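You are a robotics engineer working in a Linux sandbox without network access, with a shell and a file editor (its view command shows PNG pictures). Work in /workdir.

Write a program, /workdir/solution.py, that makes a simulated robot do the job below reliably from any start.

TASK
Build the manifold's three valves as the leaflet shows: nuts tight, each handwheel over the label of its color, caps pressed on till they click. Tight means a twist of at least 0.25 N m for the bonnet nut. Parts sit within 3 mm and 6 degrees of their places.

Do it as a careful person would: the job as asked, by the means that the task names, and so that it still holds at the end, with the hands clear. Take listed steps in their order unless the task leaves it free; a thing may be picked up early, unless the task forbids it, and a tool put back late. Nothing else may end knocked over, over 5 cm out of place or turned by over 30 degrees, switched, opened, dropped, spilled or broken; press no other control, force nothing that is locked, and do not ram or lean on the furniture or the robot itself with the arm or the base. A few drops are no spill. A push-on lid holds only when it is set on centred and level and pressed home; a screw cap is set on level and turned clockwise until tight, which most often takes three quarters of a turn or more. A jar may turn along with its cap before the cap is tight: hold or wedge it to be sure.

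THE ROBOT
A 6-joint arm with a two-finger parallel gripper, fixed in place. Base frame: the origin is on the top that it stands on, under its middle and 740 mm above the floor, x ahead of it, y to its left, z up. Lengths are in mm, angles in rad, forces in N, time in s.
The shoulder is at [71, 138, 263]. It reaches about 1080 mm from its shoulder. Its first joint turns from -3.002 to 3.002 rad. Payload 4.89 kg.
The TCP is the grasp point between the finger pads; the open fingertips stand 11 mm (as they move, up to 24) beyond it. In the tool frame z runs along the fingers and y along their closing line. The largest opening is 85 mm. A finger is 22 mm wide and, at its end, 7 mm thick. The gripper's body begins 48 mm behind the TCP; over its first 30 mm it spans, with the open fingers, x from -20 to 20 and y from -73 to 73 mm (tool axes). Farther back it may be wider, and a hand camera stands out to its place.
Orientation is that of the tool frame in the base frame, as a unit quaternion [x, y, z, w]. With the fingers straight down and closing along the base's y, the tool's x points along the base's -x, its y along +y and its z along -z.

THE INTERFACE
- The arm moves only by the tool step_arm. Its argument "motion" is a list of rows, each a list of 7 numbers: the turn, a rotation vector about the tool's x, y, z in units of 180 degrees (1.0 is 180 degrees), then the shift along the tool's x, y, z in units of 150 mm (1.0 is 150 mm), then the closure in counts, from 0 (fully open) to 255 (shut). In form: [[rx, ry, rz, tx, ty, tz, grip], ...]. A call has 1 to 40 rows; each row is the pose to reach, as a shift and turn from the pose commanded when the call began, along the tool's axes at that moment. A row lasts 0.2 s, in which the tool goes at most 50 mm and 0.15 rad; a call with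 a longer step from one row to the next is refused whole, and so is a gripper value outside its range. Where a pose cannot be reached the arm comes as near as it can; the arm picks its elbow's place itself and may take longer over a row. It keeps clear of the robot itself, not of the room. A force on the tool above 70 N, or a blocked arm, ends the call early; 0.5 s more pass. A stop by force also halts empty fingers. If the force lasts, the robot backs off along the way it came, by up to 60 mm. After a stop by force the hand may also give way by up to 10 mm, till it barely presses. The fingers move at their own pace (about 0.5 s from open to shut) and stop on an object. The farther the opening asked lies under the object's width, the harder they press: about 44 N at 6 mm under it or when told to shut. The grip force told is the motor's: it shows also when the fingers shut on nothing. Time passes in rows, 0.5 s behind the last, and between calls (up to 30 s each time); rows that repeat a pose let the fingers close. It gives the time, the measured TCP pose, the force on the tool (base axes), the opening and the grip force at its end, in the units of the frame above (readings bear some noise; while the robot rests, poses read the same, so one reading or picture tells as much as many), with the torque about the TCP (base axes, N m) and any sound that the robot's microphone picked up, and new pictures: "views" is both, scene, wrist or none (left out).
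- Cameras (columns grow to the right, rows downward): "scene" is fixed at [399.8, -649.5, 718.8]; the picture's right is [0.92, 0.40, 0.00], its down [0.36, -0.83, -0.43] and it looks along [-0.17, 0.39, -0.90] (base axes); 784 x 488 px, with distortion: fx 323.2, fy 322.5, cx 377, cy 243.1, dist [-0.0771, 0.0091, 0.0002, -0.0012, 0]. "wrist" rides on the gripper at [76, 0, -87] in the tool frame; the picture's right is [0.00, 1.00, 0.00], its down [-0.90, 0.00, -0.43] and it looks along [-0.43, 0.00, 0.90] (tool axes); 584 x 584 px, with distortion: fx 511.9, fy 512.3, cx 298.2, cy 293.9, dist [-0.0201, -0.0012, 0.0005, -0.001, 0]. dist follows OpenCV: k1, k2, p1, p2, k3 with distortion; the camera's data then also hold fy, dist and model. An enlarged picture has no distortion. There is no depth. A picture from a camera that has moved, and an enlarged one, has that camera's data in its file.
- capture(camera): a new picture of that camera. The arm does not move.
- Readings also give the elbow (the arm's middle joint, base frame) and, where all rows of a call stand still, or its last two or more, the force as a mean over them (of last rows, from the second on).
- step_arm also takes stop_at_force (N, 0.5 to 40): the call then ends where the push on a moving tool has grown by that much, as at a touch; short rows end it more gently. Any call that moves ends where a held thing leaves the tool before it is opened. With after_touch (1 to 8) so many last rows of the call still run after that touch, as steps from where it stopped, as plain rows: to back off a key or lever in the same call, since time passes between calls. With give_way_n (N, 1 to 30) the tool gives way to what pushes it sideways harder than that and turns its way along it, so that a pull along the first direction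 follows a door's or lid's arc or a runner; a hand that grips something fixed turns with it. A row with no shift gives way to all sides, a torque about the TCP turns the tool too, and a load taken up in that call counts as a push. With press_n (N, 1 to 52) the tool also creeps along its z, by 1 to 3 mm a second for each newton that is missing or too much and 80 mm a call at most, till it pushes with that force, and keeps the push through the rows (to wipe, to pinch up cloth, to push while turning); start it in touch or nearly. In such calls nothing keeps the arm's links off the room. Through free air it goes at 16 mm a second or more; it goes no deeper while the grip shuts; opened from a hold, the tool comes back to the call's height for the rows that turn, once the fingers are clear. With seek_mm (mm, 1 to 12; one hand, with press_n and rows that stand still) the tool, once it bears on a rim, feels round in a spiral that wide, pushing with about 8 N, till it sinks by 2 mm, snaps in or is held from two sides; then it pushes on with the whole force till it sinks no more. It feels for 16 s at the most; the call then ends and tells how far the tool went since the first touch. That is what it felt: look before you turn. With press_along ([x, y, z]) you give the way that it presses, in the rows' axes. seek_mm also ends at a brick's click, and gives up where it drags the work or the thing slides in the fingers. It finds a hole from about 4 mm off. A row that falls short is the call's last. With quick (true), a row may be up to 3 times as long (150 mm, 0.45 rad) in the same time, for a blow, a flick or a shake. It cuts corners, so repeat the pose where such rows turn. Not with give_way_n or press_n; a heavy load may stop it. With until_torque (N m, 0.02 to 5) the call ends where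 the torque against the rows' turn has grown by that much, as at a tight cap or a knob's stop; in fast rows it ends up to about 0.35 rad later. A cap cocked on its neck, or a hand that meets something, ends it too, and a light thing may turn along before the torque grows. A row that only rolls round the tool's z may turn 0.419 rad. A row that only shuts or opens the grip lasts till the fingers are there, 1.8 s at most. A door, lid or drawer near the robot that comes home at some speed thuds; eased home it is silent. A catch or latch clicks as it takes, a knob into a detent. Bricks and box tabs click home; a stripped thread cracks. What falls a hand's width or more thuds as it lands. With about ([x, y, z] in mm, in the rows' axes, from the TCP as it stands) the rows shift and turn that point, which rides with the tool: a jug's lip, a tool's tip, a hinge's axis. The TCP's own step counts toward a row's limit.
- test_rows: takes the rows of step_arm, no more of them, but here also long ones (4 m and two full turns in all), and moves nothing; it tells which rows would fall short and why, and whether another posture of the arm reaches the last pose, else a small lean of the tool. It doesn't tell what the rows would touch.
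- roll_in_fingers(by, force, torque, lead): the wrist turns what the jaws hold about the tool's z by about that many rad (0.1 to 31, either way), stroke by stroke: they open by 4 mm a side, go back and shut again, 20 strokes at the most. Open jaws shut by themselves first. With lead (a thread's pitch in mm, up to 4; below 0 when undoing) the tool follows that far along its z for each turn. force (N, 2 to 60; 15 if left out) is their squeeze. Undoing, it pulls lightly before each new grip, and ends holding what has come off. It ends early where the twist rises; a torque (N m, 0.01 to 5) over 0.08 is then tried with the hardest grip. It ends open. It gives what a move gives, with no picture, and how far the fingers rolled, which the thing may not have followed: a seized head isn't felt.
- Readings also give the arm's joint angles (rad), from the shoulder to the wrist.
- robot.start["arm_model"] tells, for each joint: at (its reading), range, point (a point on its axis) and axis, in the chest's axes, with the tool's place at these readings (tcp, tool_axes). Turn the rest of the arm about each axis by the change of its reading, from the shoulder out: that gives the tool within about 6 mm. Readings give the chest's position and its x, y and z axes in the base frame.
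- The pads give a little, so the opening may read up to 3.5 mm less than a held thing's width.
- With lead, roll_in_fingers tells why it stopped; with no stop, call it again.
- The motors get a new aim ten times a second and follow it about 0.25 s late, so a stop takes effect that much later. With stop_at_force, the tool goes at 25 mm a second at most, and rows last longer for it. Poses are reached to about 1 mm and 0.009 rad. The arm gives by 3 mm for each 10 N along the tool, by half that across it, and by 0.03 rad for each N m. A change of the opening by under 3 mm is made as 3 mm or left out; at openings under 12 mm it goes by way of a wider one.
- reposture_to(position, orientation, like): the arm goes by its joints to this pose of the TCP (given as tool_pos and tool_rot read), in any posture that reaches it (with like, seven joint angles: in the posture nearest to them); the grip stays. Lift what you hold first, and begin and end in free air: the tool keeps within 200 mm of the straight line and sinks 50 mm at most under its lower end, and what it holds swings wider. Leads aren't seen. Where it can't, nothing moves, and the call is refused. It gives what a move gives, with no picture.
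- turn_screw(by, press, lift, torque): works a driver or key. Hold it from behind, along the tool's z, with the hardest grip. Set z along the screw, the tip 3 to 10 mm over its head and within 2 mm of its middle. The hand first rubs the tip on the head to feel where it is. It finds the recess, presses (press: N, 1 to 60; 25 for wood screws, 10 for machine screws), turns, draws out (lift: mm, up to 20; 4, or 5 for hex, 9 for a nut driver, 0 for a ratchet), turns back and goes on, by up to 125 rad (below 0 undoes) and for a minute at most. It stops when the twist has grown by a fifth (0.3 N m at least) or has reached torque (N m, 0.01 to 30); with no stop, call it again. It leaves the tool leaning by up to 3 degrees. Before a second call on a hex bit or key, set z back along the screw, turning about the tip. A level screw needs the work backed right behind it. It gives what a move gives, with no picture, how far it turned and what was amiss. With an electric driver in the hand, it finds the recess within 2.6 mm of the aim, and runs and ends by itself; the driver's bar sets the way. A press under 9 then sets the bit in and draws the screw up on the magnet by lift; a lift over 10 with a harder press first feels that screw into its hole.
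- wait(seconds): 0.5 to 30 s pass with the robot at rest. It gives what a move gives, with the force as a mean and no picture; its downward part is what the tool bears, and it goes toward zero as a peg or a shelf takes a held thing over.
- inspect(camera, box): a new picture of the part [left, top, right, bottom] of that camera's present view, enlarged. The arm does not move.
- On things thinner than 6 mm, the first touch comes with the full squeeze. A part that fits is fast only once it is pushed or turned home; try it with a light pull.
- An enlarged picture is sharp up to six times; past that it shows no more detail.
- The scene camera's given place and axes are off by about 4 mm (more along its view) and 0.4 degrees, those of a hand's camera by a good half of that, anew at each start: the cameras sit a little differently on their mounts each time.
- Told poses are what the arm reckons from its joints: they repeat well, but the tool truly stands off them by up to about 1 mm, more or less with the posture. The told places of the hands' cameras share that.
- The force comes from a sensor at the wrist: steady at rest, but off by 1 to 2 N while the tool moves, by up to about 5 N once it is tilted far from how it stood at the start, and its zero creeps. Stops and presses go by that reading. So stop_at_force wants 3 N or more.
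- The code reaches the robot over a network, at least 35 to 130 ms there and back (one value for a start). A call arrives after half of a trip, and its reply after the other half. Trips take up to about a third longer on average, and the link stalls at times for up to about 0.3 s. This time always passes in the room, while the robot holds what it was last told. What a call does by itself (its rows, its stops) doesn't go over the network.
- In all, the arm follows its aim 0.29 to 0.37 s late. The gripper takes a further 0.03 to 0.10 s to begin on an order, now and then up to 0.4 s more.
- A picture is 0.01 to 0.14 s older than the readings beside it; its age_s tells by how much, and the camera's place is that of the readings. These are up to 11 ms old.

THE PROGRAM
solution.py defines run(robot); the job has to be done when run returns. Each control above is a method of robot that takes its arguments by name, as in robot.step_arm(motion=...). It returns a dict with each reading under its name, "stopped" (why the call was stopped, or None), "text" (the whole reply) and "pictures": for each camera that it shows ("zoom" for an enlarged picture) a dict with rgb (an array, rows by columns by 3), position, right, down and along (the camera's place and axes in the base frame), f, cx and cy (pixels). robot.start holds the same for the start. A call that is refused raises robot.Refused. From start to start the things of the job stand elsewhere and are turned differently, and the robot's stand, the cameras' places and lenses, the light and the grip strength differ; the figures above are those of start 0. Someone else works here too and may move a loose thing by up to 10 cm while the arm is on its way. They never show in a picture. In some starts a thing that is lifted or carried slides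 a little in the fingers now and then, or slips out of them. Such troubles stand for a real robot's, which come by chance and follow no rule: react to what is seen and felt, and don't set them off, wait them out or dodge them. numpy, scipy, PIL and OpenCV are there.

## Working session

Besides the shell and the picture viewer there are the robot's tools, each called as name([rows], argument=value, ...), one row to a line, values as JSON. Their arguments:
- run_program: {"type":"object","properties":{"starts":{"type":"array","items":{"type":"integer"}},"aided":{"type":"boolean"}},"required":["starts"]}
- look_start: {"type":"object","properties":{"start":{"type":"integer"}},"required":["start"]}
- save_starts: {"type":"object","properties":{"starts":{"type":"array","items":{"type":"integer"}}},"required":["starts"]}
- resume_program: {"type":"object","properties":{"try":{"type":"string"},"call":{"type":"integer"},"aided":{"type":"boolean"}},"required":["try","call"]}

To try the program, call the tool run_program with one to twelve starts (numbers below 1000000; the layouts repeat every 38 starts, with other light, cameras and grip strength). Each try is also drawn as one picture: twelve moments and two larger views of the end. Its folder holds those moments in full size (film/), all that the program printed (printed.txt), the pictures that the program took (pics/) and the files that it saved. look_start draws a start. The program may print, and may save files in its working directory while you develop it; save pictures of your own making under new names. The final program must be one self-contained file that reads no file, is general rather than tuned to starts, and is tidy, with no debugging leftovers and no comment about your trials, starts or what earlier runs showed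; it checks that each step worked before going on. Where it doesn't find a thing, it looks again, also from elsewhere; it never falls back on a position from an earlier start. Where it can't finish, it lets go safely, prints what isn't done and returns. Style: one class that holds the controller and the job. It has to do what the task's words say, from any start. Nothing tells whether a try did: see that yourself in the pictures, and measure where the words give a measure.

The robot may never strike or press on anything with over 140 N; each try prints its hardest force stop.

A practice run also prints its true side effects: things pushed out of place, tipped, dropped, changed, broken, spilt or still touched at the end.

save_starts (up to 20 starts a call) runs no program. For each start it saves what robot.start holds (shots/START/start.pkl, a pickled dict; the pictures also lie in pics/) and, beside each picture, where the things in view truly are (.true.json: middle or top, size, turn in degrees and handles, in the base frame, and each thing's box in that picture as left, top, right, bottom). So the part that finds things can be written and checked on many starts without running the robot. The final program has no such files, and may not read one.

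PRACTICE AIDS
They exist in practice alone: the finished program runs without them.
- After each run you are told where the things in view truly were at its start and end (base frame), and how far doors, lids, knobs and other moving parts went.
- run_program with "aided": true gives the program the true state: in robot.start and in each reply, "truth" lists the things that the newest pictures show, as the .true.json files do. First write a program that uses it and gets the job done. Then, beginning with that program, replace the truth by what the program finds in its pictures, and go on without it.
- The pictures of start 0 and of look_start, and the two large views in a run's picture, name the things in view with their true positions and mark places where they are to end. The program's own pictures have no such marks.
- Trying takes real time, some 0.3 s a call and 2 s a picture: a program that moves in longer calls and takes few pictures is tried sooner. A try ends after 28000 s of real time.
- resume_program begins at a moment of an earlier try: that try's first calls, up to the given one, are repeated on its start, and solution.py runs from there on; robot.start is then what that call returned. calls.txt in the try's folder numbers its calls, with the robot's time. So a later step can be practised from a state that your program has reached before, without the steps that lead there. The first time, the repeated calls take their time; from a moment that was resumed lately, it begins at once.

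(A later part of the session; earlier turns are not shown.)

```bash
cd /workdir && cat src/e_room.py src/e_parts.py
```

```text
    # ------------------------------------------------------------------ the room

    def look_round(self):
        """Pictures of the whole bench, taken from high up while the room behind the manifold is still unknown."""
        self.limits = [self.by_manifold((0, 560, 145), (1500, 500, 145)), self.by_manifold((0, 860, 700), (1500, 500, 700)),
                       self.by_manifold((0, 0, 75), (1500, 1500, 75))]
        shots = [self.look_at(self.on_manifold(x, y)) for x, y in LOOKS]
        return [shot for shot in shots if shot is not None]

    def covered(self, shot, blocks):
        """Where the picture shows the hand or one of the blocks."""
        mask = np.zeros(shot.rgb.shape[:2], np.uint8)
        bodies = [self.apply(shot.tool, sphere[:3] + (sphere[3] + 2) * self.grid((0.7, 0.7, 0.7), (2, 2, 2)))
                  for sphere in self.hand_spheres(shot.opening) if sphere[2] > -70]
        for block in blocks:
            corners = self.grid(block.half, np.clip(block.half // 12, 2, 20).astype(int))
            bodies.append(self.apply(block.pose, (corners[:, None] + self.circle(block.rounding + 3, 0, 12)).reshape(-1, 3)))
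        for points in bodies:
            points = points[(points - shot.pose[:3, 3]) @ shot.pose[:3, 2] > 15]
            if len(points):
                cv2.fillConvexPoly(mask, cv2.convexHull(self.project(shot, points).astype(np.int32)), 1)
        return mask > 0

    def plan_views(self, shots, image, height):
        """Each shot's image as it would look from straight above, in the manifold's frame; NaN where hidden."""
        points = self.on_manifold(*np.meshgrid(PLAN, PLAN), height)
        views = []
        for shot in shots:
            self.tones(shot)
            shot.pose = shot.tool @ self.camera
            values = np.where(self.covered(shot, self.solids(self.parts)), np.float32(np.nan), image(shot))
            views.append(self.lookup(shot, values, points))
        return np.array(views)

    def find_border(self, views, outline, allowed, limit):
        """The pose in the manifold's frame at which the views are most clearly higher inside the outline than outside.

        The outline is [x, y, outward x, outward y] for each of its points. None if it shows at no allowed cell.
        """
        tried = np.argwhere(allowed)
        best = (0.28, None)
        for yaw in np.radians(np.arange(-8, 8.1, 1)) if len(tried) else ():
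            point, out = (np.reshape(outline, (-1, 2, 2)) @ self.turn("z", yaw)[:2, :2].T).transpose(1, 0, 2)[..., ::-1]
            inner, outer = (np.clip(tried[:, None] + np.round((point + side * out) / 3).astype(int), 0, len(PLAN) - 1)
                            for side in (-1, 1))
            contrast = views[:, inner[..., 0], inner[..., 1]] - views[:, outer[..., 0], outer[..., 1]]
            scores = np.nan_to_num(np.clip(contrast, -limit, limit)).mean(2).sum(0) / limit
            ties = tried[scores > scores.max() - 0.02 * abs(scores.max())].mean(0)
            pose = self.make_pose([*(PLAN[0] + 3 * ties[::-1]), 0], self.turn("z", yaw))
            best = max(best, (scores.max(), pose), key=lambda item: item[0])
        return best[1]

    def map_room(self, shots):
        """Measures the leaflets, the walls, the cartridge holder and whatever else lies on the bench."""
        self.furniture, self.floors = [], [self.by_manifold((0, 0, LABEL_Z / 2), (160, 62, LABEL_Z / 2))]
        grey = np.fmin.reduce(self.plan_views(shots, lambda shot: shot.cool - shot.warm, 0.0), keepdims=True)
        x, y = np.meshgrid(PLAN, PLAN)
        wide, deep = CARD
        card = [(along, -deep, 0, -5) for along in np.linspace(10 - wide, wide - 10, 24)]
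        card += [(side * wide, along, side * 5, 0) for side in (-1, 1) for along in np.linspace(8 - deep, deep - 8, 12)]
        open_bench = np.ones(x.shape, bool)
        for _ in range(3):
            pose = self.find_border(grey, card, open_bench & (y > 190) & (y < 340) & (x > -350), 0.15)
            if pose is None:
                break
            self.furniture += self.leaflet(self.frame @ pose)
            open_bench &= np.abs(x - pose[0, 3]) > 2 * wide
        if not self.furniture:
            raise RuntimeError("the leaflet was not found")
        rear = self.find_border(grey, [(along, 0, 0, -8) for along in range(-600, 601, 15)], (x == 0) & (y > 320), 0.15)
        left = self.find_border(grey, [(0, along, 8, 0) for along in range(-300, 301, 15)], (y == 0) & (x < -470), 0.15)
        self.limits = [self.by_manifold((1100, 0, 80), (500, 300, 80))]
        for pose, centre, half in ((rear, (0, 502, 500), (1500, 500, 500)), (rear, (0, 488, 830), (1500, 500, 500)),
                                   (left, (-505, 0, 500), (500, 1500, 500))):
            if pose is not None:
                self.limits.append(self.block(self.apply(self.frame @ pose, centre), half, 0, (self.frame @ pose)[:3, :3]))
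        dark = self.plan_views(shots, lambda shot: -shot.light, 2 * HOLDER[2])
        holes = [(*(11 * out[:2] + (0, at)), *(4 * out[:2])) for at in HOLDER_HOLES for out in self.circle(1, 0, 8)]
        pose = self.find_border(dark, holes, (np.abs(np.abs(x) - 260) < 80) & (np.abs(y) < 130), 0.4)
        if pose is not None:
            pose = self.frame @ pose
            self.floors.append(self.block(pose[:3, 3] + HOLDER[2] * UP, HOLDER, 0, pose[:3, :3]))
        self.furniture += self.clutter(shots)

    def leaflet(self, pose):
        faces = []
        for foot in (-CARD[1], CARD[1]):
            run, rise = RIDGE[0] - foot, RIDGE[1]
            faces.append(self.block(self.apply(pose, [0, foot + run / 2, rise / 2]), [CARD[0] + 2, np.hypot(run, rise) / 2, 4],
                                    0, pose[:3, :3] @ self.turn("x", np.arctan2(rise, run))))
        return faces + [self.block(pose[:3, 3], [*CARD, 1], 0, pose[:3, :3])]

    def clutter(self, shots):
        """Columns over the things on the bench that are too large to be parts."""
        grey = np.fmin.reduce(self.plan_views(shots, lambda shot: shot.cool - shot.warm, 0.0))
        points = self.on_manifold(*np.meshgrid(PLAN, PLAN), 5.0)
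        taken = (np.nan_to_num(grey) > 0.15) & np.all([self.distance(points, block) > 10 for block in self.limits], 0)
        taken = cv2.morphologyEx(taken.astype(np.uint8), cv2.MORPH_OPEN, np.ones((3, 3)))
        columns = []
        for contour in cv2.findContours(taken, cv2.RETR_EXTERNAL, cv2.CHAIN_APPROX_SIMPLE)[0]:
            centre, radius = cv2.minEnclosingCircle(PLAN[contour[:, 0]].astype(np.float32))
            if 55 < radius < 110 and 9 * cv2.contourArea(contour) > 1.4 * radius ** 2:
                columns.append(self.column(self.on_manifold(*centre), radius + 2, 40))
        return columns

    # ------------------------------------------------------------------ what a part looks like

    @staticmethod
    def revolve(shape, radius, height, angle):
        radius = radius + shape.lobes * np.cos(6 * angle) * np.clip(radius - 24, 0, 1)
        return np.stack(np.broadcast_arrays(radius * np.cos(angle), radius * np.sin(angle), height), -1)

    @staticmethod
    def in_sight(shape, eye, points):
        """Which points of a part are not hidden by the part itself, all in its own frame."""
        solid = cv2.fillPoly(np.zeros((280, 130), np.uint8), [np.int32(np.round(4 * shape.profile + (0, 8)))], 1)
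        solid = cv2.erode(solid, np.ones((5, 5)))
        rays = (eye - points) / np.linalg.norm(eye - points, axis=-1, keepdims=True)
        x, y, z = np.moveaxis(points[:, None] + rays[:, None] * np.geomspace(0.8, 50, 48)[:, None], -1, 0)
        radius = np.hypot(x, y)
        radius -= shape.lobes * np.cos(6 * np.arctan2(y, x)) * (radius > 20)
        return ~solid[np.clip(4 * z + 8.5, 0, 279).astype(int), np.clip(4 * radius + 0.5, 0, 129).astype(int)].any(1)

    @staticmethod
    def thinned(weights, count):
        """Indices of an even sample, each as likely as its weight."""
        total = np.cumsum(weights) + 1e-9
        return np.minimum(np.searchsorted(total, (np.arange(count) + 0.5) / count * total[-1]), len(total) - 1)

    def edge_lines(self, shape, eye, shows):
        """A part's sharp rims and its outline as seen from the eye: ([point, tangent] each, their length, all points)."""
        angle = np.linspace(0, 2 * np.pi, 72, endpoint=False)
        along = np.linspace(0.05, 0.95, 10)
        starts, ends = [], []
        for index, (a, b) in enumerate(zip(shape.profile, np.roll(shape.profile, -1, 0))):
            if a[0] > 0 and index not in shape.soft:
                starts.append(self.revolve(shape, *a, angle))
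                ends.append(np.roll(starts[-1], -1, 0))
            if b[1] > a[1] and not shape.lobes:
                cosine = (a[0] + (b[0] - a[0]) * (eye[2] - a[1]) / (b[1] - a[1])) / max(np.hypot(*eye[:2]), 1e-6)
                for side in (-1, 1) if abs(cosine) < 1 else ():
                    turned = np.arctan2(eye[1], eye[0]) + side * np.arccos(cosine)
                    starts.append(self.revolve(shape, *(a + (b - a) * (along[:, None] - 0.05)).T, turned))
                    ends.append(self.revolve(shape, *(a + (b - a) * (along[:, None] + 0.05)).T, turned))
        starts, ends = np.vstack(starts), np.vstack(ends)
        points, steps = (starts + ends) / 2, ends - starts
        lengths = np.linalg.norm(np.cross(steps, eye / np.linalg.norm(eye)), axis=1) * shows(points)
        lines = np.stack([points, steps / np.linalg.norm(steps, axis=1, keepdims=True)], 1)
        return lines[self.thinned(lengths, 160)], lengths.sum(), points

    def face_points(self, kind, eye, up):
        """Points spread over the faces that show the part's own colour; chrome only does where it mirrors the room."""
        shape = SHAPES[kind]
        corners, steps = shape.profile, np.roll(shape.profile, -1, 0) - shape.profile
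        count = 900
        which = self.thinned(np.linalg.norm(steps, axis=1) * (corners[:, 0] + steps[:, 0] / 2), count)
        radius, height = (corners[which] + steps[which] * (0.1 + np.arange(count) * 0.7549 % 0.8)[:, None]).T
        angle = np.arange(count) * 2.39996
        points = self.revolve(shape, radius, height, angle)
        out, down = (steps[which] / np.linalg.norm(steps[which], axis=1, keepdims=True)).T[::-1]
        normals = np.c_[out * np.cos(angle), out * np.sin(angle), -down]
        sight = eye / np.linalg.norm(eye)
        facing = normals @ sight
        weights = facing * (facing > 0.2)
        if kind == "cover":
            weights *= 0.001 + (2 * facing * (normals @ up) - sight @ up > 0.1)
        points = points[self.thinned(weights, 120)]
        return points

    def part_matcher(self, shot, part, pose, blur):
        """A function that tells how well the picture shows the part at poses near this one.

        It returns the evidence, which grows with every edge that is explained, or with parts=True the shares of its
        edges and of its faces that show, and how far its colour spills over its outline.
        """
        shape, tones = SHAPES[part.kind], self.tones(shot)
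        eye = self.apply(np.linalg.inv(pose), shot.pose[:3, 3])

        def shows(points):
            between_pads = np.abs(self.apply(np.linalg.inv(shot.tool) @ pose, points)[:, 1]) < shot.opening / 2 - 0.3
            return self.in_sight(shape, eye, points) & (between_pads | (part is not self.held))

        lines, length, rims = self.edge_lines(shape, eye, shows)
        edges = self.matcher(shot, lines, pose, blur)
        faces = self.face_points(part.kind, eye, pose[2, :3])
        faces = faces[shows(faces)]
        outward = np.cross(eye, self.circle(1, 0, 24) @ shot.pose[:3, :3].T @ pose[:3, :3])
        outward /= np.linalg.norm(outward, axis=1, keepdims=True)
        halo = rims[(rims @ outward.T).argmax(0)] + 2.5 * outward
        tone = tones[part.colour or ("brass" if part.kind in ("nut", "cartridge") else "grey")]
        white = (faces[:, 2] < 17.9) & (part.kind == "cartridge")

        def shown(image, points, poses):
            placed = points @ np.swapaxes(poses[:, :3, :3], 1, 2) + poses[:, None, :3, 3]
            return np.nan_to_num(self.lookup(shot, image, placed)).sum(-1)

        def score(poses, parts=False):
            face = (shown(tone, faces[~white], poses) + shown(tones["grey"], faces[white], poses)) / max(len(faces), 1)
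            edge, spill = edges(poses), shown(tone, halo, poses) / len(halo) * (part is not self.held)
            if parts:
                return edge, face, spill
            return (edge - 0.3) * length / (10 * shape.radius + 3 * shape.height) + 0.6 * face - 0.4 * spill

        return score

    # ------------------------------------------------------------------ fitting a part to a picture

    def about_middle(self, kind, pose, shifts, turns):
        """The pose shifted, and turned about the part's middle by rotation vectors in the base frame."""
        axes = Rotation.from_rotvec(turns).as_matrix() @ pose[:3, :3]
        half = SHAPES[kind].height / 2
        return self.make_pose(pose[:3, 3] + half * pose[:3, 2] + shifts - half * axes[..., 2], axes)

    def refine(self, shot, part, pose, moves, blurs):
        """Climbs to the best fit; each move is a shift and a turn of about a millimetre's worth in the picture."""
        moves = np.array(moves, float)
        for blur in blurs:
            score, start = self.part_matcher(shot, part, pose, blur), pose

            def moved(amounts):
                return self.about_middle(part.kind, start, *np.split(amounts @ moves, 2, -1))

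            pose = moved(self.climb(lambda amounts: score(moved(amounts)), 0 * moves[:, 0], [1.6 * blur] * len(moves), 4)[0])
        score = self.part_matcher(shot, part, pose, blurs[-1])
        edge, face, spill = np.ravel(score(pose[None], parts=True))
        return Record(pose=pose, evidence=score(pose[None])[0], edge=edge, face=face, spill=spill)

    def free_moves(self, shot, part, pose):
        shape = SHAPES[part.kind]
        sight = pose[:3, 3] - shot.pose[:3, 3]
        depth = sight * min(0.4 / shape.radius, 0.02)
        turns = pose[:3, :3].T[:3 if shape.lobes else 2] / max(shape.radius, shape.height / 2)
        return [np.r_[shift, 0, 0, 0] for shift in (*shot.pose[:3, :2].T, depth)] + [np.r_[0, 0, 0, turn] for turn in turns]

    def best_shifts(self, shot, part, poses, shifts, blur, count):
        """The best few of the poses, each after the best of the shifts."""
        found = []
        for pose in poses:
            tried = self.shifted(np.tile(pose, (len(shifts), 1, 1)), shifts)
            scores = self.part_matcher(shot, part, pose, blur)(tried)
            found.append((scores.max(), tried[scores.argmax()]))
        return [pose for _, pose in sorted(found, key=lambda item: -item[0])[:count]]

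    def spins(self, kind):
        return self.turn("z", np.radians([0, 15, 30, 45] if SHAPES[kind].lobes else [0]))

    def locate(self, shot, part, pixel, floor, tilt):
        """Fits the part near that pixel, lying on that floor at that tilt."""
        shape, fits = SHAPES[part.kind], []
        yaws = np.radians(np.arange(0, 360, 15) if tilt % 180 else [0])
        axes = (self.turn("z", yaws)[:, None] @ self.turn("y", np.radians(tilt)) @ self.spins(part.kind)).reshape(-1, 3, 3)
        height = floor + self.depth(part.kind, axes[0, 2, 2]) + shape.height / 2 * axes[0, 2, 2]
        poses = self.make_pose(self.at_height(shot, pixel, height) - shape.height / 2 * axes[..., 2], axes)
        for pose in self.best_shifts(shot, part, poses, self.grid((14, 14, 0), (15, 15, 1)), 1.4, 4 if tilt % 180 else 1):
            turns = [UP] * bool(tilt % 180) + [pose[:3, 2]] * bool(shape.lobes)
            moves = list(np.eye(6)[:2]) + [np.r_[0, 0, 0, turn / 25] for turn in turns]
            fits.append(self.refine(shot, part, pose, moves, (1.0, 0.5, 0.25)))
        return max(fits, key=lambda fit: fit.evidence)

    @staticmethod
    def convincing(fit, edge=0.33):
        return fit.edge > edge and fit.face > 0.35 and fit.spill < 0.5 and fit.evidence > 0.45

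    def examine(self, shot, part, pixel, floor):
        """Fits the part in a close picture however it lies, leaning on something too."""
        shape = SHAPES[part.kind]
        fits = [self.locate(shot, part, pixel, floor, tilt) for tilt in shape.rests if tilt % 180 == 0]
        if not any(self.convincing(fit, 0.55) for fit in fits):
            fits += [self.locate(shot, part, pixel, floor, tilt) for tilt in shape.rests if tilt % 180]
        rivals = []
        for fit in sorted(fits, key=lambda fit: -fit.evidence)[:2]:
            rivals.append((fit, self.refine(shot, part, fit.pose, self.free_moves(shot, part, fit.pose), (1.5, 0.6, 0.25))))
        fit, free = max(rivals, key=lambda pair: max(pair[0].evidence, pair[1].evidence) + 0.04 * pair[0].pose[2, 2])
        self.note("examine", part.kind, fit.pose[:3, 3], fit.pose[2, 2], np.array([fit.edge, fit.face, fit.spill, fit.evidence, free.evidence]), free.pose[:3, 3], free.pose[2, 2])
        same = free.pose[:3, 2] @ fit.pose[:3, 2] > 0.992 and np.linalg.norm(free.pose[:3, 3] - fit.pose[:3, 3]) < 8
        if same or free.evidence < fit.evidence + 0.15:
            return Record(**{**vars(max(fit, free, key=lambda fit: fit.evidence)), "pose": fit.pose})
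        sunk = self.depth(part.kind, free.pose[2, 2]) - free.pose[2, 3]
        sight = free.pose[:3, 3] - shot.pose[:3, 3]
        free.pose = self.shifted(free.pose, sight * max(sunk, 0) / sight[2])
        return free

    def axis_turned(self, old, new):
        """The new pose with the old one's spin about the part's axis."""
        turn = Rotation.align_vectors(new[None, :3, 2], old[None, :3, 2])[0]
        return self.make_pose(new[:3, 3], turn.as_matrix() @ old[:3, :3])

    def fit_hold(self, shot, part):
        """Fits the held part, which may have slid or swung in the fingers."""
        shape, expected = SHAPES[part.kind], shot.tool @ part.in_hand
        spun = expected @ self.make_pose([0, 0, 0], self.spins(part.kind))
        ahead, across, along = np.c_[shot.tool[:3, :3].T, np.zeros((3, 3))]
        spin = [np.r_[0, 0, 0, expected[:3, 2] / 25]] * bool(shape.lobes)
        pose = self.best_shifts(shot, part, spun, np.linspace(-2, 2, 5)[:, None] * ahead[:3], 0.7, 1)[0]
        still = self.refine(shot, part, pose, [ahead, across] + spin, (0.5, 0.25))
        poses = [self.about_middle(part.kind, pose, 0, swing * across[:3]) for pose in spun
                 for swing in np.radians(np.arange(-100, 101, 10))]
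        shifts = self.grid((14, 0, 16), (15, 1, 17)) @ shot.tool[:3, :3].T
        fits = []
        for pose in self.best_shifts(shot, part, spun, shifts, 1.2, 1) + self.best_shifts(shot, part, poses, shifts, 1.2, 3):
            moves = self.free_moves(shot, part, pose)
            moves = moves[1:3] + moves[5:] + [np.roll(across, 3) / max(shape.radius, 15)]
            pose = self.refine(shot, part, pose, moves, (1.0, 0.5)).pose
            fits.append(self.refine(shot, part, pose, moves + [across], (0.4, 0.25)))
        slid = max(fits, key=lambda fit: fit.evidence - 0.01 * abs((fit.pose - expected)[:3, 3] @ ahead[:3]))
        self.note("hold", part.kind, *[np.r_[(fit.pose - expected)[:3, 3] @ shot.tool[:3, :3], np.degrees(np.arccos(min(1, fit.pose[:3, 2] @ expected[:3, 2]))), fit.edge, fit.evidence] for fit in (still, slid)])
        return still, slid
```

```bash
cd /workdir && cat src/e_watch.py src/dev.py src/r_un.py mk.py summ.py lg.sh
```

```text
    # ------------------------------------------------------------------ keeping track of the loose parts

    def floor_at(self, point):
        under = [block for block in self.floors if self.distance(np.r_[point[:2], 1.0], block) < 0]
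        return max([2 * block.half[2] for block in under] + [0.0])

    def still_there(self, shot, part, hidden):
        """False if the picture has a clear view of the part's place and doesn't show it there."""
        body = self.apply(part.pose, self.circle(0.8 * SHAPES[part.kind].radius, 0.7 * SHAPES[part.kind].height, 8))
        ahead = (self.middle(part) - shot.pose[:3, 3]) @ shot.pose[:3, 2] > 50
        if not ahead or np.any(self.lookup(shot, hidden.astype(np.float32), body) != 0):
            return True
        return self.part_matcher(shot, part, part.pose, 1.0)(part.pose[None], parts=True)[1][0] > 0.2

    def candidates(self, shot):
        """(tone, point) for each patch of a part's colour that nothing known accounts for, the largest first."""
        known = self.covered(shot, self.solids() + [self.by_manifold((0, LABEL_Y, LABEL_Z), (PITCH + 42, 14, 0))])
        found = []
        for tone in TONES:
            mask = (cv2.GaussianBlur(self.tones(shot)[tone], (0, 0), 1.5) > 0.35) & ~known
            mask = cv2.morphologyEx(mask.astype(np.uint8), cv2.MORPH_CLOSE, np.ones((7, 7)))
            _, _, boxes, centres = cv2.connectedComponentsWithStats(mask)
            for (*_, width, height, area), point in zip(boxes[1:], self.at_height(shot, centres[1:], 14.0) if mask.any() else ()):
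                scale = np.linalg.norm(point - shot.pose[:3, 3]) / shot.lens[0, 0]
                sized = area * scale ** 2 > 80 and 7 < min(width, height) * scale and max(width, height) * scale < 110
                on_bench = self.in_manifold_frame(point)[1] > -390 and all(self.distance(point, block) > 8 for block in self.limits)
                if sized and on_bench and scale < 1.7:
                    found.append((-area * scale ** 2, tone, point))
        return [(tone, point) for _, tone, point in sorted(found, key=lambda item: item[0])]

    def identify(self, tone, point):
        """The part that a close picture shows at that point, or None."""
        shot, floor = self.close_up(point, 50), self.floor_at(point)
        parts = [Record(kind=kind, colour=tone if tone in COLOURS else None, misses=0) for kind in TONES[tone]]
        fits = [self.locate(shot, part, self.project(shot, point), floor, 0) for part in parts]
        if not any(self.convincing(fit, 0.55) for fit in fits):
            fits = [self.examine(shot, part, self.project(shot, point), floor) for part in parts]
        part, fit = max(zip(parts, fits), key=lambda pair: pair[1].evidence)
        self.note("identify", part.kind, fit.pose[:3, 3], fit.pose[2, 2], np.array([fit.edge, fit.face, fit.spill, fit.evidence]))
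        part.pose = fit.pose
        return part if self.convincing(fit) else None

    def forget(self, *parts):
        self.parts = [part for part in self.parts if not any(part is other for other in parts)]

    def notice(self, shot):
        """Brings the list of loose parts up to date with the present view."""
        self.forget(*[part for part in self.parts if not self.still_there(shot, part, self.covered(shot, self.solids([part])))])
        found = []
        for tone, point in self.candidates(shot)[:14]:
            if any(self.lookup(shot, self.covered(shot, self.outline(part)).astype(np.float32), point) for part in found):
                continue
            part = self.identify(tone, point)
            if part is None:
                continue
            found.append(part)
            twins = [other for other in self.parts if np.linalg.norm(self.middle(other) - self.middle(part))
                     < 0.7 * (SHAPES[other.kind].radius + SHAPES[part.kind].radius)]
            if twins and (twins[0].kind, twins[0].colour) == (part.kind, part.colour):
                twins[0].pose = self.axis_turned(twins[0].pose, part.pose)
            else:
                self.forget(*twins)
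                self.parts.append(part)

    def survey(self, points, enough=lambda: False):
        for x, y in points:
            shot = None if enough() else self.look_at(self.on_manifold(x, y))
            if shot is not None:
                self.notice(shot)

    def pinpoint(self, part):
        """Checks what is round the part and measures it in a close picture; says whether it is there."""
        self.notice(self.view())
        if not any(part is other for other in self.parts):
            return False
        point = self.middle(part)
        shot = self.close_up(point, SHAPES[part.kind].height / 2 + SHAPES[part.kind].radius + 8)
        fit = self.examine(shot, part, self.project(shot, point), self.floor_at(point))
        self.keep("hover", shot, part, fit.pose, part.pose)
        if self.convincing(fit):
            part.pose = self.axis_turned(part.pose, fit.pose)
        return self.convincing(fit)

    def look_for(self, part):
        """Looks afresh at the place where the part was."""
        shot = self.look_at(np.r_[self.middle(part)[:2], 0.0], 420.0)
        self.forget(part)
        if shot is not None:
            self.notice(shot)

    def look_after_drop(self):
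        part, self.held = self.held, None
        part.pose = self.make_pose([*(self.pose @ part.in_hand)[:2, 3], 0.0])
        self.reading = self.robot.wait(seconds=2)
        self.look_for(part)

    def measure_hold(self):
        """Looks how the part sits in the fingers now."""
        part, shape = self.held, SHAPES[self.held.kind]
        shot = self.close_up(self.apply(self.pose @ part.in_hand, [0, 0, shape.height / 2]), shape.height / 2 + shape.radius + 10)
        expected = shot.tool @ part.in_hand
        still, slid = self.fit_hold(shot, part)
        small = (np.linalg.norm((still.pose - expected)[:3, 3]) < 1.4 and slid.pose[:3, 2] @ expected[:3, 2] > 0.997
                 and np.linalg.norm((slid.pose - expected)[:3, 3]) < 4.5)
        fit = still if small or slid.evidence < still.evidence + 0.06 else slid
        self.note("SLID" if fit is slid else "still")
        self.keep("hold", shot, part, fit.pose, expected)
        if fit.edge > 0.3:
            part.in_hand = np.linalg.inv(shot.tool) @ self.axis_turned(expected, fit.pose)

import time as _time, pickle as _pickle
class Guard:
    def __init__(s,robot,calls=1500,secs=3000,log=True):
        s._r=robot; s._n=calls; s._t=_time.time()+secs; s._i=0; s._log=open('log.txt','w'); s.truth=None
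        s._log.write('# '+repr({k:robot.start[k] for k in ('tool_pos','tool_rot','width','joint angles','chest position','arm_model')})+'\n')
    def __getattr__(s,k):
        v=getattr(s._r,k)
        if k in('start','Refused'): return v
        def f(**kw):
            s._n-=1; s._i+=1
            if s._n<0 or _time.time()>s._t: raise SystemExit('budget')
            r=v(**kw)
            skip=('time_s','tool_pos','tool_rot','force','moment','width','finger_force','joint angles','elbow','chest position','chest axes',"joints allow a turn about the tool's z of",'mean force')
            a={x:(len(y) if x=='motion' else y) for x,y in kw.items()}
            s._log.write('%d %s %s %s %s\n'%(s._i,k,a,' '.join(str(r[x]) for x in ('time_s','tool_pos','force','moment','width','finger_force') if x in r),'|'.join(l for l in r['text'].split('\n') if l.split(':')[0] not in skip)[:300])); s._log.flush()
            if r.get('truth') is not None and r.get('pictures'):
                s.truth=r['truth']
                with open('truth.pkl','ab') as o: _pickle.dump((s._i,r['truth']),o)
            return r
        return f
    def note(s,*a):
        s._log.write('# '+' '.join(str(np.round(x,2).tolist()) if isinstance(x,(np.ndarray,float)) else str(x) for x in a)+'\n'); s._log.flush()

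class Dev(ValveBuilder):
    def note(s,*a): s.robot.note(*a)
    def keep(s,tag,shot,part,pose,prior):
        with open('keep.pkl','ab') as o: _pickle.dump(dict(i=s.robot._i,tag=tag,kind=part.kind,colour=part.colour,pose=pose,prior=prior,cam=shot.pose,tool=shot.tool,lens=shot.lens,opening=shot.opening,wood=s.wood['wrist']),o)
def run(robot):
    Dev(Guard(robot,1300,9000)).run()
import sys
files=sys.argv[1].split(',')
s=''.join(open('src/%s.py'%f).read() for f in files)
open('solution.py','w').write(s)
compile(s,'solution.py','exec')
import sys,glob,re
for d in sorted(glob.glob('runs/%s_start*'%sys.argv[1]),key=lambda x:int(x.split('start')[1])):
    out=[];kind='';last=0
    for l in open(d+'/log.txt'):
        if l[0]!='#': last=l.split()[0]
        if l.startswith('# pick'): kind=l.split()[2]
        if l.startswith('# parts') and l.split()[2]!='15': out.append(l[2:12])
        if re.match('# [A-Z]{4}',l): out.append(kind+':'+l.split()[1]+'@%s'%last)
        elif 'left the tool' in l: out.append('%s:LEFT@%s'%(kind,last))
        elif 'stopped' in l and not re.search('as much as was asked|twist at the wrist',l): out.append(kind+':STOP@'+last)
        elif 'thud' in l or 'crack' in l: out.append('THUD@'+last)
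    print(d.split('start')[1],'; '.join(out)[:500],open(d+'/printed.txt').read()[:300].strip())
# lg.sh run_start from to
awk -v a=$2 -v b=$3 '$1!="#"{n=$1} n>=a && n<=b' runs/$1/log.txt | sed "s/step_arm //; s/'//g; s/motion: //; s/stop_at_force/saf/; s/, /,/g" | cut -c1-${4:-230}
```

```bash
cd /workdir && cat src/f_job.py
```

```text
    # ------------------------------------------------------------------ picking

    def backed(self, poses, ways):
        """Each pose after each way back from it; the turns are about the middle of the pads."""
        along, up, yaw, lean = np.array(ways, float).T
        axes = self.turn("z", yaw)[:, None] @ poses[:, :3, :3] @ self.turn("y", lean)[:, None]
        pads = poses[:, :3, 3] + (12 - along[:, None, None]) * poses[:, :3, 2] + up[:, None, None] * UP
        return self.make_pose(pads - 12 * axes[..., 2], axes)

    def best_stations(self, poses, awkward, opening, ignore, *way_sets):
        """Yields (posture, pose, station): the easiest of the poses, each with a free station a short way back from it.

        A later set of ways back is only tried where the earlier ones leave little room.
        """
        flipped = np.repeat([False, True], len(poses))
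        poses = np.concatenate([poses, poses])
        postures = self.posture(poses, flipped)
        gaps = self.clearance(postures, opening, ignore)
        moved = np.abs(postures[:, 5] - self.posture(self.pose)[5])
        span = np.hypot(postures[:, 1], postures[:, 2])
        cost = (np.tile(awkward, 2) + 30 * flipped + 25 * (flipped != self.flipped) + 3 * moved + 3 * np.abs(postures[:, 5])
                + np.clip(25 + span - self.longest, 0, None) + 0.6 * np.clip(200 - span, 0, None))
        best = [index for index in np.argsort(cost + self.tightness(gaps))[:300] if gaps[index] > 1]
        if not best:
            return
        poses, postures, flipped, cost, gaps = (values[best] for values in (poses, postures, flipped, cost, gaps))
        ways, room = [], np.empty((0, len(best)))
        for way_set in way_sets:
            if not (room > 9).any():
                stages = self.posture(np.array([self.backed(poses, share * np.array(way_set)) for share in (0.3, 0.6, 1)]), flipped)
                smooth = np.abs(stages[2, ..., 5] - postures[:, 5]) < 1
                ways += way_set
                room = np.vstack([room, np.minimum(self.clearance(stages, opening, ignore).min(0), gaps) * smooth])
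        stations = self.backed(poses, ways)
        stands = self.posture(stations, flipped)
        cost = cost + self.tightness(room) + 8 * np.minimum(np.arange(len(ways)), 6)[:, None]
        for _ in range(8):
            way, index = np.unravel_index(np.argmin(np.where(room > 1, cost, np.inf)), cost.shape)
            if room[way, index] <= 1:
                return
            yield stands[way, index], poses[index], stations[way, index]
            room[np.linalg.norm((stands - stands[way, index]) * METRIC, axis=-1) < 60] = 0

    @staticmethod
    def tightness(gaps):
        return 0.8 * np.clip(16 - gaps, 0, None) ** 2

    @staticmethod
    def rest_costs(kind, swing):
        """For a part swung that far in the fingers, how good each of LEANS is for setting it down.

        Upright is best. An overturned part gets there by way of its side.
        """
        tilt = np.abs(np.angle(np.exp(1j * (np.asarray(swing)[..., None] - LEANS))))
        cost = np.select([tilt <= SHAPES[kind].tips, np.abs(tilt - 1.53) < 0.06, tilt > np.pi - 0.2],
                         [80 * tilt, 150.0, 400.0], np.inf)
        return cost + 30 * np.abs(LEANS) + 200 * np.clip(np.abs(LEANS - 0.15) - 0.85, 0, None), tilt

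    def grasps(self, part):
        """Poses whose pads lie well on the part's sides, clear of what it rests on, and how awkward each is."""
        shape = SHAPES[part.kind]
        spin, swing = np.array(list(product(np.radians(np.arange(0, 360, 5)), np.radians(np.arange(-180, 180, 6))))).T
        axes = part.pose[:3, :3] @ self.tool_axes(spin, swing)
        usable = (axes[:, 2, 2] < -np.cos(1.17)) & (np.abs(axes[:, 2, 1]) < 0.45)
        axes, swing = axes[usable], swing[usable]
        across, deep = np.array(list(product(np.arange(-10, 10.1, 1), np.arange(0, 16.1, 0.5)))).T
        sin, cos = np.sin(swing)[:, None], np.cos(swing)[:, None]
        middle, half = np.mean(shape.band), np.ptp(shape.band) / 2
        covered = sum((np.abs(across + along * sin) < 10.5) & (deep + along * cos > 0)
                      for along in np.linspace(-half, half, 15)) * half / 7.5

        def lowest_tip(up):
            return -across * up[:, :1] + deep * up[:, 2:] - 11 * np.abs(up[:, :1]) - shape.width / 2 * np.abs(up[:, 1:2])

        grip = self.apply(part.pose, [0, 0, middle])
        over_floor = grip[2] - part.pose[2, 3] + self.depth(part.kind, part.pose[2, 2]) + lowest_tip(axes[:, 2])
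        over_hold = middle + lowest_tip(np.c_[sin, 0 * sin, -cos]) - shape.hold
        sticks_out = np.clip(-over_hold, 0, None) * (5.0 if shape.band[0] else 0.7 * (cos > -0.3))
        merit = np.where(over_floor >= 2.4, covered - sticks_out - 0.15 * np.abs(across) - 0.02 * deep, -99)
        best = merit.argmax(1)
        on_pad = np.c_[across[best], 0 * best, self.tip_reach(shape.width) - deep[best]]
        poses = self.make_pose(grip - (axes @ on_pad[..., None])[..., 0], axes)
        lean, merit = np.arccos(np.clip(-axes[:, 2, 2], -1, 1)), merit.max(1)
        awkward = (20 * (lean > 0.05) + 55 * lean + 150 * np.abs(axes[:, 2, 1]) + 8 * np.clip(7 - merit, 0, None)
                   + self.rest_costs(part.kind, swing)[0].min(1))
        good = (merit > 1) & np.isfinite(awkward)
        return poses[good], awkward[good]

    def hover_over(self, part):
        """Goes to where the part can be seen and gripped; returns the grasp and the station back from it, or None."""
        poses, awkward = self.grasps(part)
        for self.leeway, spare in ((0.0, 15), (6.0, 10), (12.0, 8)):
            self.opening = SHAPES[part.kind].width + spare
            for posture, grasp, station in self.best_stations(poses, awkward, self.opening, [part], STRAIGHT_BACK, TURNING_BACK):
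                self.note("station", self.leeway, posture, np.degrees(np.arccos(min(1, -grasp[2, 2]))), (station - grasp)[:3, 3])
                if self.travel(posture, then=[grasp], views="wrist"):
                    return grasp, station
        return None

    def holding(self):
        return self.held is not None and self.reading["width"] > 3.5

    def swing(self):
        """How far the held part's axis is turned away from the fingers, about their closing line."""
        return np.arctan2(self.held.in_hand[0, 2], -self.held.in_hand[2, 2])

    def pick(self, part):
        """Takes the part up if it lies as planned for; else its record is brought up to date for another go."""
        plan, planned = self.hover_over(part), part.pose
        if plan is None:
            self.note("NOWAY", part.kind, planned[:3, 3])
            part.misses += 3
            return
        if not self.pinpoint(part):
            self.note("MOVED", part.kind, planned[:3, 3])
            self.look_for(part)
            return
        grasp, station = part.pose @ np.linalg.inv(planned) @ np.array(plan)
        way = self.between(grasp, station, (0, 0.3, 0.6, 0.85))
        if (np.linalg.norm((grasp - plan[0])[:3, 3]) > 8 or planned[:3, 2] @ part.pose[:3, 2] < 0.98
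                or self.clearance(self.posture(np.array(way)), self.opening, [part]).min() < -1):
            self.note("REPLAN", part.kind, planned[:3, 3], part.pose[:3, 3], part.pose[2, 2])
            return
        self.line(way[-1], rest=1)
        if self.line(grasp, step=5, stop_at_force=6):
            opening = self.opening
            self.jaws(0, rest=1)
            if abs(self.reading["width"] - SHAPES[part.kind].width) < 6:
                self.held = part
                part.in_hand = np.linalg.inv(self.pose) @ part.pose
                part.in_hand[1, 3] -= self.apply(part.in_hand, [0, 0, np.mean(SHAPES[part.kind].band)])[1]
            else:
                self.note("MISGRIP", self.reading["width"])
                self.jaws(opening)
        else:
            self.note("BLOCKED")
        part.misses += self.held is None
        self.withdraw(station)

    def let_go(self):
        part = self.held
        self.jaws(SHAPES[part.kind].width + 15)
        part.pose, self.held = self.pose @ part.in_hand, None

    def set_down(self):
        """Sets the held part on a free spot of the bench, as nearly upright as its hold allows."""
        part, shape = self.held, SHAPES[self.held.kind]
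        costs = self.rest_costs(part.kind, self.swing())[0]
        leans = np.flatnonzero(costs < costs.min() + 60)
        spots = self.free_spots()
        spot, lean, yaw = np.array(list(product(range(len(spots)), leans, range(0, 360, 15)))).T
        axes = self.tool_axes(np.radians(yaw), LEANS[lean])
        placed = self.make_pose([0, 0, 0], axes) @ part.in_hand
        tips = self.tip_reach(shape.width) * axes[:, 2, 2] - 11 * np.abs(axes[:, 2, 0])
        lowest = np.minimum(placed[:, 2, 3] - self.depth(part.kind, placed[:, 2, 2]), tips - 1)
        poses = self.make_pose(spots[spot] - np.c_[placed[:, :2, 3], lowest], axes)
        for posture, pose, station in self.best_stations(poses, costs[lean] + 3 * spot, shape.width + 15, [part], [(0, 60, 0, 0)]):
            arrived = self.travel(posture, then=[pose])
            if not self.holding():
                return
            if arrived:
                swing = self.swing()
                self.measure_hold()
                if abs(self.swing() - swing) < max(0.07, shape.tips / 3):
                    self.line(self.shifted(pose, 16 * UP), step=15)
                    self.line(self.shifted(pose, -8 * UP), step=3, stop_at_force=4)
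                    self.let_go()
                    self.withdraw(station)
                    self.look_for(part)
                return

    def free_spots(self):
        """Points of the bench in front of the manifold with nothing near, the handiest first."""
        spots = self.on_manifold(*np.array(list(product(np.arange(-240, 241, 30), np.arange(-220, -119, 25)))).T)
        room = np.min([self.distance(spots + 8 * UP, block) for block in self.obstacles()], 0)
        reach = np.linalg.norm((spots - self.base)[:, :2], axis=1)
        cost = np.clip(90 - room, 0, None) + 0.3 * np.clip(np.abs(reach - 590) - 70, 0, None)
        return spots[np.argsort(cost)[:8]]

    # ------------------------------------------------------------------ fitting

    def held_foot(self):
        return (self.pose @ self.held.in_hand)[:3, 3]

    def fit_to_mount(self):
        """Whether the part sits in the fingers so that it can go onto a valve as it is."""
        shape, swing = SHAPES[self.held.kind], self.swing()
        tips = np.array([[x, 0, self.tip_reach(shape.width)] for x in (-11, 11)])
        heights = self.apply(np.linalg.inv(self.held.in_hand), tips)[:, 2]
        return abs(swing) < 0.45 and shape.hold - 4 < heights.min() and heights.mean() < shape.band[1] - 2

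    def carrying(self, valve, height, spin):
        """The tool's pose that has the held part upright on the valve's axis, its foot at that height."""
        return self.make_pose([*valve.neck[:2], height], self.turn("z", spin)) @ np.linalg.inv(self.held.in_hand)

    def spin(self):
        x_axis = (self.pose @ self.held.in_hand)[:3, 0]
        return np.arctan2(x_axis[1], x_axis[0])

    def carry_to(self, valve):
        """Brings the held part over the valve; says whether it is there."""
        shape = SHAPES[self.held.kind]
        poses = self.carrying(valve, shape.seat, np.radians(np.arange(0, 360, 10)))
        retreats = [(0, shape.entry + 24 - shape.seat, 0, 0)]
        for posture, pose, _ in self.best_stations(poses, np.zeros(len(poses)), shape.width + 15, [valve, self.held],
                                                   retreats):
            arrived = self.travel(posture, then=[pose])
            if arrived or not self.holding():
                return self.holding()
        return False

    def press(self, force, **options):
        """Pushes straight down with that force, then eases off: a loaded contact must not be left with a jerk."""
        self.send([self.pose] * 6, press_n=force, press_along=(-self.pose[2, :3]).tolist(), **options)
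        load = self.reading["force"][2] - 2
        if load > 1:
            self.nudge(GIVE * load * UP, step=1.5)

    def set_on(self, valve, seek):
        """Lowers the held part onto the valve; says whether it is far enough on to be let go."""
        shape, spin = SHAPES[self.held.kind], self.spin()
        self.line(self.carrying(valve, shape.entry + 14, spin), step=10, rest=1)
        self.line(self.carrying(valve, shape.entry + 6, spin), rest=1)
        for push in (None, {}, {"seek_mm": 3})[:3 if seek else 2]:
            if not self.holding():
                return False
            if push is None:
                self.line(self.carrying(valve, shape.seat + 1, spin), step=3, stop_at_force=5)
            else:
                self.press(shape.push, **push)
                self.line(self.shifted(self.pose, (shape.seat - self.held_foot()[2]) * UP), step=3, stop_at_force=5)
            self.note("lowered", self.held_foot() - valve.neck * [1, 1, 0])
            if self.held_foot()[2] < shape.on and self.holding():
                return True
        self.withdraw(self.shifted(self.pose, (shape.entry + 24 - self.held_foot()[2]) * UP))
        return False

    def over_valve(self, valve, height):
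        """The upright pose on the valve's axis that is nearest to the present one."""
        across = self.pose[:3, 1]
        return self.make_pose([*valve.neck[:2], height], self.tool_axes(np.arctan2(across[0], -across[1])))

    def feel_top(self, valve, kind, force=0):
        """Touches the part's top with the fingertips, and presses if asked; returns how far it stands over its seat."""
        shape = SHAPES[kind]
        home = shape.seat + shape.height + self.tip_reach(shape.span)
        clear = max(home + 24, 176)
        self.withdraw(self.shifted(self.pose, (clear - self.pose[2, 3]) * UP))
        self.opening = shape.span
        self.line(self.over_valve(valve, clear), rest=3)
        self.line(self.over_valve(valve, clear - 4), rest=1)
        self.line(self.over_valve(valve, home - 5), step=4, stop_at_force=5)
        if force and self.pose[2, 3] > home + (-3 if kind == "cap" else 1):
            self.press(force)
        height = self.pose[2, 3] - home
        self.note("height", kind, height)
        self.withdraw(self.over_valve(valve, clear))
        return height

    def screw_down(self, valve, foot):
        """Turns the nut until the twist asked for is reached; says whether it was."""
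        self.opening = SHAPES["nut"].width + 15
        self.line(self.over_valve(valve, max(self.pose[2, 3], 110)), step=15, rest=3)
        self.line(self.over_valve(valve, foot + 3 + self.tip_reach(SHAPES["nut"].width)), step=5, stop_at_force=6)
        for _ in range(4):
            self.reading = self.robot.roll_in_fingers(by=28, force=20, torque=NUT_TORQUE, lead=1.6)
            self.opening = self.reading["width"]
            if "torque asked" in self.reading["text"]:
                return True
        return False

    def fasten(self, valve, kind):
        """Makes the part on the valve fast and checks it by touch; returns whether it is home, None if it is gone."""
        tight = kind != "nut"
        for force in (25, 38, 50, 50):
            height = self.feel_top(valve, kind, force * (kind != "nut"))
            if height < -2.4:
                return None
            if tight and height < 1.8 and (kind != "cap" or "snap" in self.heard or "click" in self.heard):
                return True
            if kind == "nut":
                tight = self.screw_down(valve, SHAPES["nut"].seat + height)
        return False

    def fit(self, valve, seek):
        """Puts the held part on the valve; says whether it was let go there."""
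        part = self.held
        if not self.carry_to(valve):
            return False
        self.measure_hold()
        if not self.fit_to_mount():
            return False
        self.heard = ""
        if not self.set_on(valve, seek):
            return False
        self.let_go()
        self.forget(part)
        return True

    def choose(self, kind, valve):
        """The handiest part for this step. Looks the bench over again, also from elsewhere, if none is known."""
        def fitting():
            return [part for part in self.parts if part.kind == kind and part.colour in (None, valve.colour)]

        self.survey(LOOKS + MORE_LOOKS, fitting)
        return min(fitting(), default=None,
                   key=lambda part: np.linalg.norm(part.pose[:3, 3] - valve.neck) + 400 * part.misses)

    def build(self, kind, valve):
        """One step of the leaflet on one valve; says whether it is done."""
        tries = 0
        for _ in range(30):
            if self.held is not None and not self.holding():
                self.note("DROPPED", self.pose[:3, 3])
                self.look_after_drop()
            elif self.held is None:
                part = self.choose(kind, valve)
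                if part is None:
                    return bool(self.fasten(valve, kind))
                if part.misses > 8:
                    return False
                self.note("pick", kind, part.pose[:3, 3], part.pose[2, 2])
                self.pick(part)
            elif not self.fit_to_mount() or tries % 3 == 2:
                self.note("SETDOWN", tries, self.swing())
                tries += tries % 3 == 2
                self.set_down()
            elif self.fit(valve, seek=tries > 0):
                home = self.fasten(valve, kind)
                if home is not None:
                    return home
                self.note("GONE")
            else:
                self.note("RETRY")
                tries += 1
        return False

    def prepare(self):
        self.find_manifold()
        shots = self.look_round()
        self.map_room(shots)
        self.measure_necks()
        self.map_room(shots)
        self.survey(LOOKS)
        self.note("parts", len(self.parts), *[part.kind for part in self.parts])

    def assemble(self):
        for step, (kind, shape) in enumerate(SHAPES.items()):
            for valve in self.valves:
                if len(valve.done) == step:
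                    if self.build(kind, valve):
                        valve.done.append(kind)
                    valve.outline.append((shape.radius, shape.seat + shape.height))
                    self.empty_hand()

    def empty_hand(self):
        for _ in range(3):
            if self.holding():
                self.set_down()
        if self.holding():
            raise RuntimeError("no place was found to set the held part down")
        self.held = None

    def run(self):
        try:
            self.prepare()
            self.assemble()
            self.look_at(self.frame[:3, 3], 450.0)
        except (RuntimeError, self.robot.Refused) as trouble:
            print("Stopped:", trouble)
        for valve in self.valves:
            if len(valve.done) < len(SHAPES):
                print(f"Not done on the {valve.colour} valve:", ", ".join(list(SHAPES)[len(valve.done):]))
```

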